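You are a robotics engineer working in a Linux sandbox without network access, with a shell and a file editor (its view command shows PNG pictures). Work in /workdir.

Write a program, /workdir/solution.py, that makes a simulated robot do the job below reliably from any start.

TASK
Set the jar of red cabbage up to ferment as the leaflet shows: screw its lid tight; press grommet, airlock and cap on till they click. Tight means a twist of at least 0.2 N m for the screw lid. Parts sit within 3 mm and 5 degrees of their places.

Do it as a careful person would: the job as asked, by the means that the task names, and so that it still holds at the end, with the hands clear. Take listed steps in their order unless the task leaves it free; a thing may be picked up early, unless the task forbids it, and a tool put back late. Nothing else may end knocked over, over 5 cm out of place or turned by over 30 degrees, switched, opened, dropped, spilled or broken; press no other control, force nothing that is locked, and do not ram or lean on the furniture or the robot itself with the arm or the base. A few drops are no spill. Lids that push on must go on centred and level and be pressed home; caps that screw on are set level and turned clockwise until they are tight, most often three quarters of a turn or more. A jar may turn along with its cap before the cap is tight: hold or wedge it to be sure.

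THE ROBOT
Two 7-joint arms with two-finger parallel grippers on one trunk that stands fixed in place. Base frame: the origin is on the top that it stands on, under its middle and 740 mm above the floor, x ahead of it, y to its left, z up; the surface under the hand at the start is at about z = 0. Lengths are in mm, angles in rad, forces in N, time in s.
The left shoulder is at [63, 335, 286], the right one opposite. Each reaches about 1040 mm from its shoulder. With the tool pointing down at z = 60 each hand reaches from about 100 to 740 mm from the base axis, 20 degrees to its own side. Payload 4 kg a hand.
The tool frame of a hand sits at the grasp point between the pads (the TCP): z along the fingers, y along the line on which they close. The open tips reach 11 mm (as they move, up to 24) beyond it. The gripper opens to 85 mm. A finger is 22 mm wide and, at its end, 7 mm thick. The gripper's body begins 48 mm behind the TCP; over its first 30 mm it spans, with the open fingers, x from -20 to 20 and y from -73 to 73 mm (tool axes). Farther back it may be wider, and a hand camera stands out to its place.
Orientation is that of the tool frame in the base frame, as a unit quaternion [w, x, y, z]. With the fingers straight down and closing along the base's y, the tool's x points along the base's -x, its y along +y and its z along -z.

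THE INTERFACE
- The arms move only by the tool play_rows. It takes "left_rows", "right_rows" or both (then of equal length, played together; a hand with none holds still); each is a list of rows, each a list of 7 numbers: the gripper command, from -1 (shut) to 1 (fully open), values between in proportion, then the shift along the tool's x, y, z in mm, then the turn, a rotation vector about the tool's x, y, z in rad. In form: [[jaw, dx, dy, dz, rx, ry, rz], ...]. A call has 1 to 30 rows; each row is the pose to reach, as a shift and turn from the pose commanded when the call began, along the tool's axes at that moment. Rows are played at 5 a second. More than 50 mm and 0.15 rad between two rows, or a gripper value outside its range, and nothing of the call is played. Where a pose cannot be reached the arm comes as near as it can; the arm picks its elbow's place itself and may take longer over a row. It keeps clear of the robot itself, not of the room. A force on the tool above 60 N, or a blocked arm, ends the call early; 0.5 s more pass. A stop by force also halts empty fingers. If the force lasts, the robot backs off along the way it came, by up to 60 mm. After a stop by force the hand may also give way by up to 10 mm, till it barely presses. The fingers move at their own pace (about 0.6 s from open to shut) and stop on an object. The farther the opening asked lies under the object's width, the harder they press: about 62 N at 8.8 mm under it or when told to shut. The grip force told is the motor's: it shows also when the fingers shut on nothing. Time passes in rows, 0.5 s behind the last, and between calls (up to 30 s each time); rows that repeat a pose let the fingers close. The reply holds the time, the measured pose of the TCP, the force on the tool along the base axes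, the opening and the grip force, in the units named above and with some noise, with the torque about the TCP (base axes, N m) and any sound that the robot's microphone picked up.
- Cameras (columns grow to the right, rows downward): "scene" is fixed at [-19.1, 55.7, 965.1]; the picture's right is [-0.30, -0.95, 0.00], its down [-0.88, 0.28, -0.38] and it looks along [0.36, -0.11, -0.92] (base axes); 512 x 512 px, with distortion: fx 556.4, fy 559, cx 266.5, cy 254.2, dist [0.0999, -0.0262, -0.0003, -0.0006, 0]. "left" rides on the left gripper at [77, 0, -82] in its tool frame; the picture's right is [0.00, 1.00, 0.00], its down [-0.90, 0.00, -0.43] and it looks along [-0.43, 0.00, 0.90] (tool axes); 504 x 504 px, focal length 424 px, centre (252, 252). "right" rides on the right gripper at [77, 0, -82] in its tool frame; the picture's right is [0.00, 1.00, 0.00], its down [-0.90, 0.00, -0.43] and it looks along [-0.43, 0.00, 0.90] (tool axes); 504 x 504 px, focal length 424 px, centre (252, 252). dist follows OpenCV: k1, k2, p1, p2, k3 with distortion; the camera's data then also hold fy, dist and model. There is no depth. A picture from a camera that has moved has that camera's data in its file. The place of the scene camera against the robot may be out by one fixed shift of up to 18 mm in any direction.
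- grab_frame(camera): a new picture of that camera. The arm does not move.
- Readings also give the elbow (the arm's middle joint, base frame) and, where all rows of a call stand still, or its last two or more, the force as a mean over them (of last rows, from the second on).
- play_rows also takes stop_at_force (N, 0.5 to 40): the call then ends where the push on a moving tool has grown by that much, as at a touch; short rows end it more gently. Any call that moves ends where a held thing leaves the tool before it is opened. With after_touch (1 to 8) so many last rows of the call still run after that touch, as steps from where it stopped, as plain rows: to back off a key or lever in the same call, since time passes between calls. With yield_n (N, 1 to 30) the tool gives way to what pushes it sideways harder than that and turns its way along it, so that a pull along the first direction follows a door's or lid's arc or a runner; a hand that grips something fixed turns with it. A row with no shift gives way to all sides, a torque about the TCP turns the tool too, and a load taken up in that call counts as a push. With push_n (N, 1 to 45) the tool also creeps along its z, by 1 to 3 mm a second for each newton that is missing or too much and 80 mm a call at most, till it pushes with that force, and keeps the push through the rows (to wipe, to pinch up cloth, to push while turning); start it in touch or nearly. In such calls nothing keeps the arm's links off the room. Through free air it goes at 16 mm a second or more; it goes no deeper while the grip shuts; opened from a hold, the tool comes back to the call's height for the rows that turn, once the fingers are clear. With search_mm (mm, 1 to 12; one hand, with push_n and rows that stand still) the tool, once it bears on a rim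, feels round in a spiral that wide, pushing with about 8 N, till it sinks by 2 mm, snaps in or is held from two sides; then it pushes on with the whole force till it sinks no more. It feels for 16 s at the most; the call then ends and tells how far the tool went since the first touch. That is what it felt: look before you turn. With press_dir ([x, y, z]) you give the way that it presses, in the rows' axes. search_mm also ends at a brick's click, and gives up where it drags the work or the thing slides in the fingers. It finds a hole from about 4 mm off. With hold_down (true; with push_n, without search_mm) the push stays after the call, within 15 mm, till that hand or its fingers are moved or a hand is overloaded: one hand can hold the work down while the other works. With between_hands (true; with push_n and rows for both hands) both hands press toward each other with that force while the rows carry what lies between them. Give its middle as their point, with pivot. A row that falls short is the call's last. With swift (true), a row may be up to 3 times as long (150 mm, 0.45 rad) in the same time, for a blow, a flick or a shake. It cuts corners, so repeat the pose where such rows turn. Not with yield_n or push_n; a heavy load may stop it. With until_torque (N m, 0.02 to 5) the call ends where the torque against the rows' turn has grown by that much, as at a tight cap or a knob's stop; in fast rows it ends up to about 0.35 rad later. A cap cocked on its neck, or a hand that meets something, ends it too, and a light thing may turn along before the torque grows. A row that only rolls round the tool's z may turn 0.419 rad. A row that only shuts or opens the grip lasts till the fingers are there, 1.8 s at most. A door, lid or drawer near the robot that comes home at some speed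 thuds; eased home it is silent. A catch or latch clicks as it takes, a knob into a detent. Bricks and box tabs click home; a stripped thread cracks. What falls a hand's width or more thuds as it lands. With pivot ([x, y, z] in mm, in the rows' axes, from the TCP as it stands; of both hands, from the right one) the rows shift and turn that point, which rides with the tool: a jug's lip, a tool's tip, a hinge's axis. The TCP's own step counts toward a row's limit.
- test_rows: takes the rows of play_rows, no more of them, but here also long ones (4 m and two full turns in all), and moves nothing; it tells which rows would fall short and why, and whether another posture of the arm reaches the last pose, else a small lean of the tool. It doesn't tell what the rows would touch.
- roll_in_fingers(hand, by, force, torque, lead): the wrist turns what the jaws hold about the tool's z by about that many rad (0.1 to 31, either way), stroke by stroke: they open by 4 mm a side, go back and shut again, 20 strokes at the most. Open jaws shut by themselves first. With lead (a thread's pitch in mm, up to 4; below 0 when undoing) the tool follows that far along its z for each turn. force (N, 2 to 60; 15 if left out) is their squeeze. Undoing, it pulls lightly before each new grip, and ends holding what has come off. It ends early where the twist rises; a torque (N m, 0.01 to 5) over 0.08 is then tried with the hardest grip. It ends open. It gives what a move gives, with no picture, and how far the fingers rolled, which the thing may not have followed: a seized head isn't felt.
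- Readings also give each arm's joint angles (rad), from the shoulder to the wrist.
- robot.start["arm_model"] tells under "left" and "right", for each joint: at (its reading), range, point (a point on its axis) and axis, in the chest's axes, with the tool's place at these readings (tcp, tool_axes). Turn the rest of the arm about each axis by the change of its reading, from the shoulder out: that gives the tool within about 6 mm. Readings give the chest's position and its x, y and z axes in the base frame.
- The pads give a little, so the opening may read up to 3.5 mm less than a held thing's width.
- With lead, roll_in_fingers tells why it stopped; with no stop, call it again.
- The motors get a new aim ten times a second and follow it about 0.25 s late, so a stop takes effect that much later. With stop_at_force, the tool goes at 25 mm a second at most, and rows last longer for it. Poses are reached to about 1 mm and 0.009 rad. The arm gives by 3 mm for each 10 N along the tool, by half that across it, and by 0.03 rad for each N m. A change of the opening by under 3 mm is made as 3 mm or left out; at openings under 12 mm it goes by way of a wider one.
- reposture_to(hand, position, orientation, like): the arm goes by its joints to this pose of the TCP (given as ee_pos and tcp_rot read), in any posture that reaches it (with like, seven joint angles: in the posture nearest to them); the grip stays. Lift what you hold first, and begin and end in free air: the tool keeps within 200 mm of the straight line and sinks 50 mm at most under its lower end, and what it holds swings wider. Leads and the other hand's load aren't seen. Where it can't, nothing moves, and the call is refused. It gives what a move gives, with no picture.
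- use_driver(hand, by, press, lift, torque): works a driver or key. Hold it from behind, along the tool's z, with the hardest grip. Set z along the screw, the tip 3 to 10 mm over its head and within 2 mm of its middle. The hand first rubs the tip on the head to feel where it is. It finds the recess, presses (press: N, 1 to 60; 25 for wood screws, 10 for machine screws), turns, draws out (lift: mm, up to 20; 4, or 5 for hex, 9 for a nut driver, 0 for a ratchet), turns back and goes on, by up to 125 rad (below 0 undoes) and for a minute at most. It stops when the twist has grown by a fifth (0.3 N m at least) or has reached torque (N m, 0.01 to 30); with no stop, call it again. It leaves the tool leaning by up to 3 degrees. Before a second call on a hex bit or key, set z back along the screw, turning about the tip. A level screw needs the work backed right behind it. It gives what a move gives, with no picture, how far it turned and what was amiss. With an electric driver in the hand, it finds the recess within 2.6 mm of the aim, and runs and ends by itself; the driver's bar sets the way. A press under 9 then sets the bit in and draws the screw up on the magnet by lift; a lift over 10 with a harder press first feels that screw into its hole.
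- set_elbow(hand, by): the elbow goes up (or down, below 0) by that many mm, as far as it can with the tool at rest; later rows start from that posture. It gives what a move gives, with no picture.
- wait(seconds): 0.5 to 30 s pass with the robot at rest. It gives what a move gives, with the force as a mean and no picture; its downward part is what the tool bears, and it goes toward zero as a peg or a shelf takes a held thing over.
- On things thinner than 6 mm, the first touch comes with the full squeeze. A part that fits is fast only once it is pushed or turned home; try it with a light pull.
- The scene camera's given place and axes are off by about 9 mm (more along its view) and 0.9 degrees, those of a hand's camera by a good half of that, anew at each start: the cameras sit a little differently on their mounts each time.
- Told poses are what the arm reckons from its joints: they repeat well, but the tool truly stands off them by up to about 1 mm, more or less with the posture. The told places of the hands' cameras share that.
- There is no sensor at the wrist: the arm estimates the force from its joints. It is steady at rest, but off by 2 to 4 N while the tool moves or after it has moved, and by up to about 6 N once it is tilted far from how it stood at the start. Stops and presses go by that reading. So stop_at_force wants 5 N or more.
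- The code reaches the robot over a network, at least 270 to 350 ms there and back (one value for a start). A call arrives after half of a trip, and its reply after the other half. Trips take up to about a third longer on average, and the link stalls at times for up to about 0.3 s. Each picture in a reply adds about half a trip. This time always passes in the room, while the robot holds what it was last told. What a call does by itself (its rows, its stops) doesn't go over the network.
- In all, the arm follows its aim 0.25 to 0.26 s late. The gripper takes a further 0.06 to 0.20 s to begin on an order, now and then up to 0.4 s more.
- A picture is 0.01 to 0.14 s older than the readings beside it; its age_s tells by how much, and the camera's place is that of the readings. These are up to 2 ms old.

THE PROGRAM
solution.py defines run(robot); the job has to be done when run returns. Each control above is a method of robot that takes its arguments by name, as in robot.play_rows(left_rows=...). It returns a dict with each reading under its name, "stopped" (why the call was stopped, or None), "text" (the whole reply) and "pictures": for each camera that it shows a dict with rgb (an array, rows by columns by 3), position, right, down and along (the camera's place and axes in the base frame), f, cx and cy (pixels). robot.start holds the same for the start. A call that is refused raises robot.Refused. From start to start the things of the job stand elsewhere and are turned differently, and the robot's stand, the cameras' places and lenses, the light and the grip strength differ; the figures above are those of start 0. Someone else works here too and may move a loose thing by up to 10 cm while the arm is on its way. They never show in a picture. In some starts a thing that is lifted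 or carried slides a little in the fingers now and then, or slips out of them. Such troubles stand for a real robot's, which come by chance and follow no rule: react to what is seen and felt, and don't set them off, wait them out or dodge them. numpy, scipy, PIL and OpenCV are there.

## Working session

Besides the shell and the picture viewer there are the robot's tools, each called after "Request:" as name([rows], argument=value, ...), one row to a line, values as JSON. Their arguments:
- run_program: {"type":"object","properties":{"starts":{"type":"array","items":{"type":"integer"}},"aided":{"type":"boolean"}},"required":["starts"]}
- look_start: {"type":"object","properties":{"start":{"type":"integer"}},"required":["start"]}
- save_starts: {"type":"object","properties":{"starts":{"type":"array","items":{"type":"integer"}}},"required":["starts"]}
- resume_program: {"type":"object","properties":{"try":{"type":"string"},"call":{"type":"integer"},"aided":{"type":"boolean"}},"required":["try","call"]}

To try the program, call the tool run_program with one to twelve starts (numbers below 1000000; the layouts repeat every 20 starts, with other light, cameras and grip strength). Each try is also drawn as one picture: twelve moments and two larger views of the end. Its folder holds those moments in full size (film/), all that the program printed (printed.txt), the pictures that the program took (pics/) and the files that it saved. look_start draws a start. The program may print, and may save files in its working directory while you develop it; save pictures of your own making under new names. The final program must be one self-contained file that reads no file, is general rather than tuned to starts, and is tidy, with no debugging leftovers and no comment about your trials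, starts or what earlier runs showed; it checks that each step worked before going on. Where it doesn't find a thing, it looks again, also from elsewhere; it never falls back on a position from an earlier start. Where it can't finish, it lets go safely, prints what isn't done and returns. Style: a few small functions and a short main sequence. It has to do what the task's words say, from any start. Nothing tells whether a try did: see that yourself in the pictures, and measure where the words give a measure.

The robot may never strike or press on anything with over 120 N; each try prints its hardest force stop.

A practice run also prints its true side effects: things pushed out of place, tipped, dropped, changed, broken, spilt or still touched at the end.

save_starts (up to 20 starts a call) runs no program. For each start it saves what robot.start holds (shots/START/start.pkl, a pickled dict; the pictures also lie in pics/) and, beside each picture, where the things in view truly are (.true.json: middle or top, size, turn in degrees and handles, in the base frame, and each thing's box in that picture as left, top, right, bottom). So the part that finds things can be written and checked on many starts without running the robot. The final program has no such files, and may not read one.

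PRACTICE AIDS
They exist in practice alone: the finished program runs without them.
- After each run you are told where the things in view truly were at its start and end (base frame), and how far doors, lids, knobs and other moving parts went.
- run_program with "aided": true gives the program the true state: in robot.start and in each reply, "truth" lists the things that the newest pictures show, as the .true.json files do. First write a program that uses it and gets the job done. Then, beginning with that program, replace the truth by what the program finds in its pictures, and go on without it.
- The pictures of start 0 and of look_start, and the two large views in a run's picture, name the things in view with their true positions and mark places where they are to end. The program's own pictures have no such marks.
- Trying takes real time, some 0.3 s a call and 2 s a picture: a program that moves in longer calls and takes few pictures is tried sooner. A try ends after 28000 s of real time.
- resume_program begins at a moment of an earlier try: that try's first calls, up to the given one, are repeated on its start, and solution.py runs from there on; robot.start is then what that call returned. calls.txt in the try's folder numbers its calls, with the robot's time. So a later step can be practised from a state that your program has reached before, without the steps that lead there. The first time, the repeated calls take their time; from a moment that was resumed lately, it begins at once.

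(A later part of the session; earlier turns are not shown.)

Request:
run_program(starts=[224,225,226,227,228,229,230,231,232,233])

```text
start 224: the program ran to its end; ended at 909 s after 348 calls; force stops 0; side effects: none; picture: runs/078_start224/film.png
truly, at the start (base frame, mm): jar of red cabbage middle [297.0, -6.0, 70.0], turned -87.0 degrees; press grid middle [333.0, -161.0, 16.0], turned -104.0 degrees; stoneware weight middle [422.0, -168.0, 13.0], turned 27.0 degrees; sealing ring middle [227.0, 146.0, 19.0], turned -76.0 degrees; float middle [167.0, 5.0, 17.0], turned 109.0 degrees; screw lid middle [125.0, -120.0, 22.0], turned 72.0 degrees; grommet middle [340.0, 147.0, 36.0], turned -76.0 degrees; airlock cup middle [183.0, 288.0, 18.0], turned 88.0 degrees; airlock cap middle [331.0, 289.0, 8.0], turned 153.0 degrees; leaflet middle [518.0, 123.0, 133.0], turned -90.0 degrees; leaflet middle [721.0, 180.0, 133.0], turned 90.0 degrees; drying rest middle [271.0, 157.0, 17.0], turned -76.0 degrees
truly, at the end (base frame, mm): jar of red cabbage middle [298.0, -6.0, 70.0], turned -87.0 degrees; press grid middle [298.0, -8.0, 121.0], turned -103.0 degrees; stoneware weight middle [298.0, -7.0, 122.0], turned 27.0 degrees; float middle [297.0, -7.0, 204.0], turned 108.0 degrees; screw lid middle [298.0, -6.0, 142.0], turned -115.0 degrees; grommet middle [298.0, -6.0, 166.0], turned -74.0 degrees; airlock cup middle [298.0, -6.0, 190.0], turned 138.0 degrees; airlock cap middle [298.0, -6.0, 222.0], turned 153.0 degrees; knurled nut middle [255.0, -490.0, 205.0], turned -90.0 degrees; copper hopper middle [255.0, -490.0, 144.0], turned -90.0 degrees; coffee mill middle [255.0, -490.0, 103.0], turned -90.0 degrees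; grounds drawer middle [237.0, -490.0, 44.0], turned -90.0 degrees; scrap tray middle [240.0, -655.0, 14.0], turned -90.0 degrees

start 225: the program ran to its end; ended at 1458 s after 505 calls; force stops 0; side effects: none; picture: runs/078_start225/film.png
truly, at the start (base frame, mm): jar of red cabbage middle [269.0, -46.0, 70.0], turned -83.0 degrees; press grid middle [280.0, -270.0, 16.0], turned 141.0 degrees; stoneware weight middle [95.0, -106.0, 13.0], turned -92.0 degrees; sealing ring middle [141.0, 110.0, 19.0], turned -93.0 degrees; float middle [119.0, 5.0, 17.0], turned 100.0 degrees; screw lid middle [430.0, -236.0, 22.0], turned 81.0 degrees; grommet middle [250.0, 77.0, 36.0], turned -93.0 degrees; airlock cup middle [334.0, 265.0, 18.0], turned 159.0 degrees; airlock cap middle [148.0, 208.0, 8.0], turned -48.0 degrees; leaflet middle [523.0, 61.0, 133.0], turned -91.0 degrees; leaflet middle [721.0, 130.0, 133.0], turned 90.0 degrees
truly, at the end (base frame, mm): jar of red cabbage middle [269.0, -46.0, 70.0], turned -83.0 degrees; screw lid middle [269.0, -46.0, 142.0], turned -107.0 degrees; grommet middle [269.0, -46.0, 166.0], turned -90.0 degrees; airlock cup middle [269.0, -46.0, 190.0], turned 169.0 degrees; airlock cap middle [269.0, -46.0, 222.0], turned 35.0 degrees; knurled nut middle [255.0, -540.0, 205.0], turned -90.0 degrees; copper hopper middle [255.0, -540.0, 144.0], turned -90.0 degrees; coffee mill middle [255.0, -540.0, 103.0], turned -90.0 degrees; grounds drawer middle [237.0, -540.0, 44.0], turned -90.0 degrees; scrap tray middle [240.0, -705.0, 14.0], turned -90.0 degrees
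airlock cup: it slipped out of the fingers
airlock cup: it slipped out of the fingers
airlock cap: it slipped out of the fingers

start 226: the program ran to its end; ended at 894 s after 343 calls; force stops 0; side effects: none; picture: runs/078_start226/film.png
truly, at the start (base frame, mm): jar of red cabbage middle [284.0, -27.0, 70.0], turned -68.0 degrees; press grid middle [90.0, -75.0, 16.0], turned -113.0 degrees; stoneware weight middle [473.0, -132.0, 13.0], turned -168.0 degrees; sealing ring middle [222.0, 115.0, 19.0], turned -85.0 degrees; float middle [132.0, 222.0, 17.0], turned 87.0 degrees; screw lid middle [211.0, -250.0, 22.0], turned 170.0 degrees; grommet middle [334.0, 97.0, 36.0], turned -85.0 degrees; airlock cup middle [319.0, 245.0, 18.0], turned -50.0 degrees; airlock cap middle [290.0, 326.0, 8.0], turned -120.0 degrees; leaflet middle [529.0, 130.0, 133.0], turned -90.0 degrees; leaflet middle [721.0, 180.0, 133.0], turned 90.0 degrees; drying rest middle [267.0, 118.0, 17.0], turned -85.0 degrees; orange t-shirt middle [757.0, -219.0, 36.0], its own corners (two of the hem, then the upper outer ends) [[836.0, -214.0, 5.0], [764.0, -222.0, 5.0], [708.0, -121.0, 5.0], [812.0, -296.0, 5.0]], the middle of its top edge [673.0, -196.0, 9.0], 20% lying open; enamel basin middle [760.0, -210.0, 40.0], turned 90.0 degrees; new burr middle [220.0, -360.0, 41.0], turned -90.0 degrees
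truly, at the end (base frame, mm): jar of red cabbage middle [285.0, -28.0, 70.0], turned -69.0 degrees; stoneware weight middle [288.0, -28.0, 122.0], turned -169.0 degrees; float middle [286.0, -27.0, 204.0], turned 86.0 degrees; screw lid middle [285.0, -28.0, 142.0], turned -19.0 degrees; grommet middle [285.0, -28.0, 166.0], turned -88.0 degrees; airlock cap middle [285.0, -28.0, 222.0], turned -120.0 degrees; knurled nut middle [255.0, -490.0, 205.0], turned -90.0 degrees; copper hopper middle [255.0, -490.0, 144.0], turned -90.0 degrees; coffee mill middle [255.0, -490.0, 103.0], turned -90.0 degrees; grounds drawer middle [237.0, -490.0, 44.0], turned -90.0 degrees; scrap tray middle [240.0, -655.0, 14.0], turned -90.0 degrees

start 227: the program ran to its end; ended at 1017 s after 381 calls; force stops 0; side effects: none; picture: runs/078_start227/film.png
truly, at the start (base frame, mm): jar of red cabbage middle [332.0, -30.0, 70.0], turned -96.0 degrees; press grid middle [327.0, -224.0, 16.0], turned 162.0 degrees; stoneware weight middle [454.0, -225.0, 13.0], turned 5.0 degrees; sealing ring middle [191.0, 99.0, 19.0], turned -89.0 degrees; float middle [351.0, 204.0, 17.0], turned -148.0 degrees; screw lid middle [161.0, -118.0, 22.0], turned -126.0 degrees; grommet middle [302.0, 75.0, 36.0], turned -89.0 degrees; airlock cup middle [174.0, 239.0, 18.0], turned 97.0 degrees; airlock cap middle [273.0, 218.0, 8.0], turned 98.0 degrees; leaflet middle [529.0, 80.0, 133.0], turned -90.0 degrees; drying rest middle [236.0, 100.0, 17.0], turned -89.0 degrees; leaflet middle [721.0, 130.0, 133.0], turned 90.0 degrees; new burr middle [220.0, -410.0, 41.0], turned -90.0 degrees; orange t-shirt middle [757.0, -269.0, 36.0], its own corners (two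 of the hem, then the upper outer ends) [[836.0, -264.0, 5.0], [764.0, -272.0, 5.0], [708.0, -171.0, 5.0], [812.0, -346.0, 5.0]], the middle of its top edge [673.0, -246.0, 9.0], 20% lying open
truly, at the end (base frame, mm): jar of red cabbage middle [333.0, -30.0, 70.0], turned -96.0 degrees; float middle [332.0, -31.0, 204.0], turned -147.0 degrees; screw lid middle [333.0, -30.0, 142.0], turned 46.0 degrees; grommet middle [333.0, -30.0, 166.0], turned -89.0 degrees; airlock cup middle [333.0, -30.0, 190.0], turned 126.0 degrees; airlock cap middle [333.0, -30.0, 222.0], turned 92.0 degrees; knurled nut middle [255.0, -540.0, 205.0], turned -90.0 degrees; copper hopper middle [255.0, -540.0, 144.0], turned -90.0 degrees; coffee mill middle [255.0, -540.0, 103.0], turned -90.0 degrees; grounds drawer middle [237.0, -540.0, 44.0], turned -90.0 degrees; scrap tray middle [240.0, -705.0, 14.0], turned -90.0 degrees
airlock cap: the airlock cap is not where it was

start 228: the program ran to its end; ended at 881 s after 343 calls; force stops 0; side effects: none; picture: runs/078_start228/film.png
truly, at the start (base frame, mm): jar of red cabbage middle [321.0, -73.0, 70.0], turned -92.0 degrees; press grid middle [373.0, -202.0, 16.0], turned -74.0 degrees; stoneware weight middle [384.0, -309.0, 13.0], turned 98.0 degrees; sealing ring middle [262.0, 86.0, 19.0], turned -89.0 degrees; float middle [308.0, 173.0, 17.0], turned -101.0 degrees; screw lid middle [218.0, -301.0, 22.0], turned -82.0 degrees; grommet middle [372.0, 61.0, 36.0], turned -89.0 degrees; airlock cup middle [171.0, 66.0, 18.0], turned 84.0 degrees; airlock cap middle [255.0, 205.0, 8.0], turned 87.0 degrees; leaflet middle [529.0, 30.0, 133.0], turned -90.0 degrees; drying rest middle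 [307.0, 87.0, 17.0], turned -89.0 degrees; leaflet middle [721.0, 80.0, 133.0], turned 90.0 degrees
truly, at the end (base frame, mm): jar of red cabbage middle [322.0, -74.0, 70.0], turned -92.0 degrees; stoneware weight middle [325.0, -76.0, 122.0], turned 99.0 degrees; float middle [323.0, -75.0, 204.0], turned -104.0 degrees; screw lid middle [322.0, -74.0, 142.0], turned 89.0 degrees; grommet middle [322.0, -74.0, 166.0], turned -90.0 degrees; airlock cup middle [322.0, -74.0, 190.0], turned 150.0 degrees; airlock cap middle [322.0, -74.0, 222.0], turned 89.0 degrees; knurled nut middle [255.0, -590.0, 205.0], turned -90.0 degrees; copper hopper middle [255.0, -590.0, 144.0], turned -90.0 degrees; coffee mill middle [255.0, -590.0, 103.0], turned -90.0 degrees; grounds drawer middle [237.0, -590.0, 44.0], turned -90.0 degrees; scrap tray middle [240.0, -755.0, 14.0], turned -90.0 degrees; new burr middle [220.0, -460.0, 41.0], turned -90.0 degrees

start 229: the program ran to its end; ended at 911 s after 338 calls; force stops 0; side effects: none; picture: runs/078_start229/film.png
truly, at the start (base frame, mm): jar of red cabbage middle [306.0, 48.0, 70.0], turned -110.0 degrees; press grid middle [387.0, -221.0, 16.0], turned -110.0 degrees; stoneware weight middle [458.0, -105.0, 13.0], turned -165.0 degrees; sealing ring middle [179.0, 219.0, 19.0], turned -80.0 degrees; float middle [165.0, 34.0, 17.0], turned 164.0 degrees; screw lid middle [141.0, -84.0, 22.0], turned -75.0 degrees; grommet middle [292.0, 211.0, 36.0], turned -80.0 degrees; airlock cup middle [195.0, 357.0, 18.0], turned -113.0 degrees; airlock cap middle [320.0, 374.0, 8.0], turned 43.0 degrees; leaflet middle [529.0, 180.0, 133.0], turned -90.0 degrees; leaflet middle [721.0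, 230.0, 133.0], turned 90.0 degrees; drying rest middle [223.0, 226.0, 17.0], turned -80.0 degrees; new burr middle [220.0, -310.0, 41.0], turned -90.0 degrees; knurled nut middle [255.0, -440.0, 205.0], turned -90.0 degrees
truly, at the end (base frame, mm): jar of red cabbage middle [306.0, 48.0, 70.0], turned -111.0 degrees; stoneware weight middle [308.0, 49.0, 122.0], turned -165.0 degrees; float middle [307.0, 49.0, 205.0], turned 161.0 degrees; screw lid middle [306.0, 48.0, 142.0], turned 103.0 degrees; grommet middle [306.0, 48.0, 166.0], turned -78.0 degrees; airlock cup middle [306.0, 48.0, 190.0], turned -179.0 degrees; airlock cap middle [306.0, 48.0, 222.0], turned 43.0 degrees; knurled nut middle [255.0, -440.0, 205.0], turned -90.0 degrees; copper hopper middle [255.0, -440.0, 144.0], turned -90.0 degrees; scrap tray middle [240.0, -605.0, 14.0], turned -90.0 degrees; coffee mill middle [255.0, -440.0, 103.0], turned -90.0 degrees; grounds drawer middle [237.0, -440.0, 44.0], turned -90.0 degrees

start 230: the program ran to its end; ended at 1312 s after 462 calls; force stops 0; side effects: none; picture: runs/078_start230/film.png
truly, at the start (base frame, mm): jar of red cabbage middle [277.0, -51.0, 70.0], turned -114.0 degrees; press grid middle [379.0, -315.0, 16.0], turned -102.0 degrees; stoneware weight middle [441.0, -176.0, 13.0], turned 177.0 degrees; sealing ring middle [253.0, 97.0, 19.0], turned -92.0 degrees; float middle [54.0, 133.0, 17.0], turned -127.0 degrees; screw lid middle [255.0, -264.0, 22.0], turned -129.0 degrees; grommet middle [362.0, 66.0, 36.0], turned -92.0 degrees; airlock cup middle [102.0, 121.0, 18.0], turned 23.0 degrees; airlock cap middle [295.0, 275.0, 8.0], turned 13.0 degrees; leaflet middle [529.0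, 80.0, 133.0], turned -90.0 degrees; drying rest middle [298.0, 95.0, 17.0], turned -92.0 degrees; leaflet middle [721.0, 130.0, 133.0], turned 90.0 degrees
truly, at the end (base frame, mm): jar of red cabbage middle [278.0, -51.0, 70.0], turned -115.0 degrees; float middle [277.0, -50.0, 204.0], turned 61.0 degrees; screw lid middle [278.0, -51.0, 142.0], turned 45.0 degrees; grommet middle [278.0, -51.0, 166.0], turned -91.0 degrees; airlock cup middle [278.0, -51.0, 190.0], turned 150.0 degrees; airlock cap middle [278.0, -51.0, 222.0], turned -15.0 degrees; knurled nut middle [255.0, -540.0, 205.0], turned -90.0 degrees; copper hopper middle [255.0, -540.0, 144.0], turned -90.0 degrees; coffee mill middle [255.0, -540.0, 103.0], turned -90.0 degrees; grounds drawer middle [237.0, -540.0, 44.0], turned -90.0 degrees; scrap tray middle [240.0, -705.0, 14.0], turned -90.0 degrees
screw lid: it slipped out of the fingers
float: it slipped out of the fingers
airlock cap: the swing was cut short

start 231: the program ran to its end; ended at 935 s after 348 calls; force stops 0; side effects: none; picture: runs/078_start231/film.png
truly, at the start (base frame, mm): jar of red cabbage middle [326.0, -54.0, 70.0], turned -81.0 degrees; press grid middle [462.0, -209.0, 16.0], turned -41.0 degrees; stoneware weight middle [320.0, -312.0, 13.0], turned -94.0 degrees; sealing ring middle [229.0, 86.0, 19.0], turned -94.0 degrees; float middle [174.0, -2.0, 17.0], turned 116.0 degrees; screw lid middle [308.0, -203.0, 22.0], turned -34.0 degrees; grommet middle [337.0, 52.0, 36.0], turned -94.0 degrees; airlock cup middle [278.0, 252.0, 18.0], turned 2.0 degrees; airlock cap middle [154.0, 222.0, 8.0], turned 166.0 degrees; leaflet middle [520.0, 78.0, 133.0], turned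 -89.0 degrees; drying rest middle [274.0, 83.0, 17.0], turned -94.0 degrees; leaflet middle [721.0, 130.0, 133.0], turned 90.0 degrees
truly, at the end (base frame, mm): jar of red cabbage middle [327.0, -54.0, 70.0], turned -81.0 degrees; float middle [326.0, -54.0, 204.0], turned 115.0 degrees; screw lid middle [327.0, -54.0, 142.0], turned 139.0 degrees; grommet middle [327.0, -54.0, 166.0], turned -91.0 degrees; airlock cup middle [327.0, -54.0, 190.0], turned 150.0 degrees; airlock cap middle [327.0, -54.0, 222.0], turned 164.0 degrees; knurled nut middle [255.0, -540.0, 205.0], turned -90.0 degrees; copper hopper middle [255.0, -540.0, 144.0], turned -90.0 degrees; coffee mill middle [255.0, -540.0, 103.0], turned -90.0 degrees; grounds drawer middle [237.0, -540.0, 44.0], turned -90.0 degrees; scrap tray middle [240.0, -705.0, 14.0], turned -90.0 degrees
grommet: it stuck 5 mm too high

start 232: the program ran to its end; ended at 911 s after 347 calls; force stops 0; side effects: none; picture: runs/078_start232/film.png
truly, at the start (base frame, mm): jar of red cabbage middle [332.0, -77.0, 70.0], turned -84.0 degrees; press grid middle [114.0, -13.0, 16.0], turned 24.0 degrees; stoneware weight middle [308.0, -264.0, 13.0], turned -128.0 degrees; sealing ring middle [260.0, 50.0, 19.0], turned -90.0 degrees; float middle [153.0, 191.0, 17.0], turned -82.0 degrees; screw lid middle [193.0, -205.0, 22.0], turned 80.0 degrees; grommet middle [370.0, 23.0, 36.0], turned -90.0 degrees; airlock cup middle [165.0, 123.0, 18.0], turned 10.0 degrees; airlock cap middle [272.0, 148.0, 8.0], turned -20.0 degrees; leaflet middle [521.0, 42.0, 133.0], turned -92.0 degrees; drying rest middle [305.0, 50.0, 17.0], turned -90.0 degrees; orange t-shirt middle [757.0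, -319.0, 36.0], its own corners (two of the hem, then the upper outer ends) [[836.0, -314.0, 5.0], [764.0, -322.0, 5.0], [708.0, -221.0, 5.0], [812.0, -396.0, 5.0]], the middle of its top edge [673.0, -296.0, 9.0], 20% lying open; leaflet middle [721.0, 80.0, 133.0], turned 90.0 degrees; enamel basin middle [760.0, -310.0, 40.0], turned 90.0 degrees; new burr middle [220.0, -460.0, 41.0], turned -90.0 degrees
truly, at the end (base frame, mm): jar of red cabbage middle [332.0, -77.0, 70.0], turned -85.0 degrees; float middle [333.0, -77.0, 204.0], turned -81.0 degrees; screw lid middle [332.0, -77.0, 142.0], turned -108.0 degrees; grommet middle [332.0, -77.0, 166.0], turned -91.0 degrees; airlock cup middle [332.0, -77.0, 190.0], turned -178.0 degrees; airlock cap middle [332.0, -77.0, 222.0], turned -17.0 degrees; copper hopper middle [255.0, -590.0, 144.0], turned -90.0 degrees; coffee mill middle [255.0, -590.0, 103.0], turned -90.0 degrees; grounds drawer middle [237.0, -590.0, 44.0], turned -90.0 degrees; scrap tray middle [240.0, -755.0, 14.0], turned -90.0 degrees; new burr middle [220.0, -460.0, 41.0], turned -90.0 degrees

start 233: the program ran to its end; ended at 1067 s after 389 calls; force stops 0; side effects: none; picture: runs/078_start233/film.png
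truly, at the start (base frame, mm): jar of red cabbage middle [278.0, -98.0, 70.0], turned -90.0 degrees; press grid middle [291.0, -206.0, 16.0], turned -93.0 degrees; stoneware weight middle [127.0, -58.0, 13.0], turned 61.0 degrees; sealing ring middle [238.0, 49.0, 19.0], turned -88.0 degrees; float middle [216.0, 220.0, 17.0], turned -10.0 degrees; screw lid middle [329.0, -359.0, 22.0], turned -29.0 degrees; grommet middle [349.0, 26.0, 36.0], turned -88.0 degrees; airlock cup middle [369.0, 127.0, 18.0], turned 158.0 degrees; airlock cap middle [280.0, 273.0, 8.0], turned 170.0 degrees; leaflet middle [508.0, 38.0, 133.0], turned -88.0 degrees; drying rest middle [283.0, 51.0, 17.0], turned -88.0 degrees; leaflet middle [721.0, 80.0, 133.0], turned 90.0 degrees
truly, at the end (base frame, mm): jar of red cabbage middle [279.0, -98.0, 70.0], turned -93.0 degrees; stoneware weight middle [282.0, -97.0, 122.0], turned 73.0 degrees; float middle [281.0, -97.0, 204.0], turned -10.0 degrees; screw lid middle [279.0, -98.0, 142.0], turned 140.0 degrees; grommet middle [279.0, -98.0, 166.0], turned -91.0 degrees; airlock cup middle [279.0, -98.0, 190.0], turned -31.0 degrees; airlock cap middle [279.0, -98.0, 222.0], turned 172.0 degrees; copper hopper middle [255.0, -590.0, 144.0], turned -90.0 degrees; coffee mill middle [255.0, -590.0, 103.0], turned -90.0 degrees; grounds drawer middle [237.0, -590.0, 44.0], turned -90.0 degrees; scrap tray middle [240.0, -755.0, 14.0], turned -90.0 degrees; new burr middle [220.0, -460.0, 41.0], turned -90.0 degrees
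weight: the weight is not where it was
grommet: it stuck 6 mm too high
```

```bash
cd /workdir; ls; ls runs | tail -30; md5sum solution.py tmp/final_078.py
```

```text
build.sh
dev
log.txt
pics
runs
shots
solution.py
src
start0
tmp
075_start215
075_start216
075_start217
075_start218
075_start219
075_start220
075_start221
075_start222
075_start223
076_start223
077_start168
077_start169
077_start170
077_start171
077_start172
077_start173
077_start174
077_start176
077_start177
077_start178
078_start224
078_start225
078_start226
078_start227
078_start228
078_start229
078_start230
078_start231
078_start232
078_start233
7972f1259e89e949b3824ac9145f10d4  solution.py
7972f1259e89e949b3824ac9145f10d4  tmp/final_078.py
```

```bash
cd /workdir; wc -l src/*; cat tmp/offs.py; cat tmp/stages.py; ls runs/078_start228 runs/078_start228/pics | head -100
```

```text
   95 src/a_geom.py
  249 src/b_vision.py
  115 src/c_things.py
  141 src/d_arm.py
  215 src/e_scene.py
  166 src/f_plan.py
  377 src/g_steps.py
 1358 total
import sys,glob,pickle,numpy as np,collections
np.set_printoptions(suppress=True,precision=1,linewidth=200)
N={'press grid':'grid','stoneware weight':'weight','sealing ring':'ring','screw lid':'lid','grommet':'grommet','airlock cup':'cup','float':'float','airlock cap':'cap'}
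out=collections.defaultdict(list)
for d in sorted(sum((glob.glob(f'/workdir/runs/{r}*') for r in sys.argv[1:]),[])):
    P=pickle.load(open(d+'/pics.pkl','rb')); last={}; 
    for p in P:
        t=p['truth']; t=t.get('things',t) if isinstance(t,dict) else t
        T={x['name']:x for x in t if 'centre' in x}
        ref=T.get('jar of red cabbage')
        if not ref: continue
        for k,n in N.items():
            if k in T and np.hypot(*(np.array(T[k]['centre'])-ref['centre'])[:2])<10 and p['load'] is None:
                last[n]=(np.array(T[k]['centre'])-[*ref['centre'][:2],0],T[k]['tilt'],d[-12:])
    for n,v in last.items(): out[n].append(v)
for n,v in out.items():
    o=np.array([x[0] for x in v]); r=np.hypot(*o[:,:2].T); i=np.argsort(-r)[:5]
    print('%-8s n%d mean'%(n,len(v)),o.mean(0),'sd',o.std(0),'z',o[:,2].min(),o[:,2].max(),'tilt',max(x[1] for x in v),'worst',[(round(r[k],1),v[k][2][-3:]) for k in i])
import glob, json, sys
from PIL import Image, ImageDraw
runs=sorted(glob.glob(f'runs/{sys.argv[1]}_start*'))
S=250
W=Image.new('RGB',(6*S,4*S))
for i,r in enumerate(runs):
    pics=[(f[:-5]+'.png',json.load(open(f))) for f in sorted(glob.glob(r+'/pics/*.json'))]
    for k,(z,box) in enumerate(((277,(112,90,392,370)),(357,(132,120,372,360)))):
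        c=[f for f,d in pics if abs(d['position'][2]-z)<1.3 and abs(d['along'][2]+0.902)<0.01]
        if not c: continue
        im=Image.open(c[-1]).convert('RGB').crop(box).resize((S,S)); ImageDraw.Draw(im).text((4,4),r[-3:]+' '+c[-1].split('/')[-1][:3],fill=(255,255,0))
        W.paste(im,((i%6)*S,((i//6)*2+k)*S))
W.save('tmp/m.png')
runs/078_start228:
calls.txt
film
film.png
pics
printed.txt
solution.py

runs/078_start228/pics:
000_left.json
000_left.png
000_right.json
000_right.png
000_scene.json
000_scene.png
008_left.json
008_left.png
010_left.json
010_left.png
013_left.json
013_left.png
015_left.json
015_left.png
018_left.json
018_left.png
020_left.json
020_left.png
026_right.json
026_right.png
028_right.json
028_right.png
031_right.json
031_right.png
033_right.json
033_right.png
036_right.json
036_right.png
038_right.json
038_right.png
045_left.json
045_left.png
047_left.json
047_left.png
053_left.json
053_left.png
057_left.json
057_left.png
059_left.json
059_left.png
069_left.json
069_left.png
076_right.json
076_right.png
078_right.json
078_right.png
084_right.json
084_right.png
087_right.json
087_right.png
089_right.json
089_right.png
099_right.json
099_right.png
104_right.json
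104_right.png
106_right.json
106_right.png
111_right.json
111_right.png
115_right.json
115_right.png
117_right.json
117_right.png
130_right.json
130_right.png
146_right.json
146_right.png
153_left.json
153_left.png
155_left.json
155_left.png
160_left.json
160_left.png
163_left.json
163_left.png
166_left.json
166_left.png
174_left.json
174_left.png
227_left.json
227_left.png
233_right.json
233_right.png
235_right.json
235_right.png
240_right.json
240_right.png
243_right.json
243_right.png
245_right.json
```

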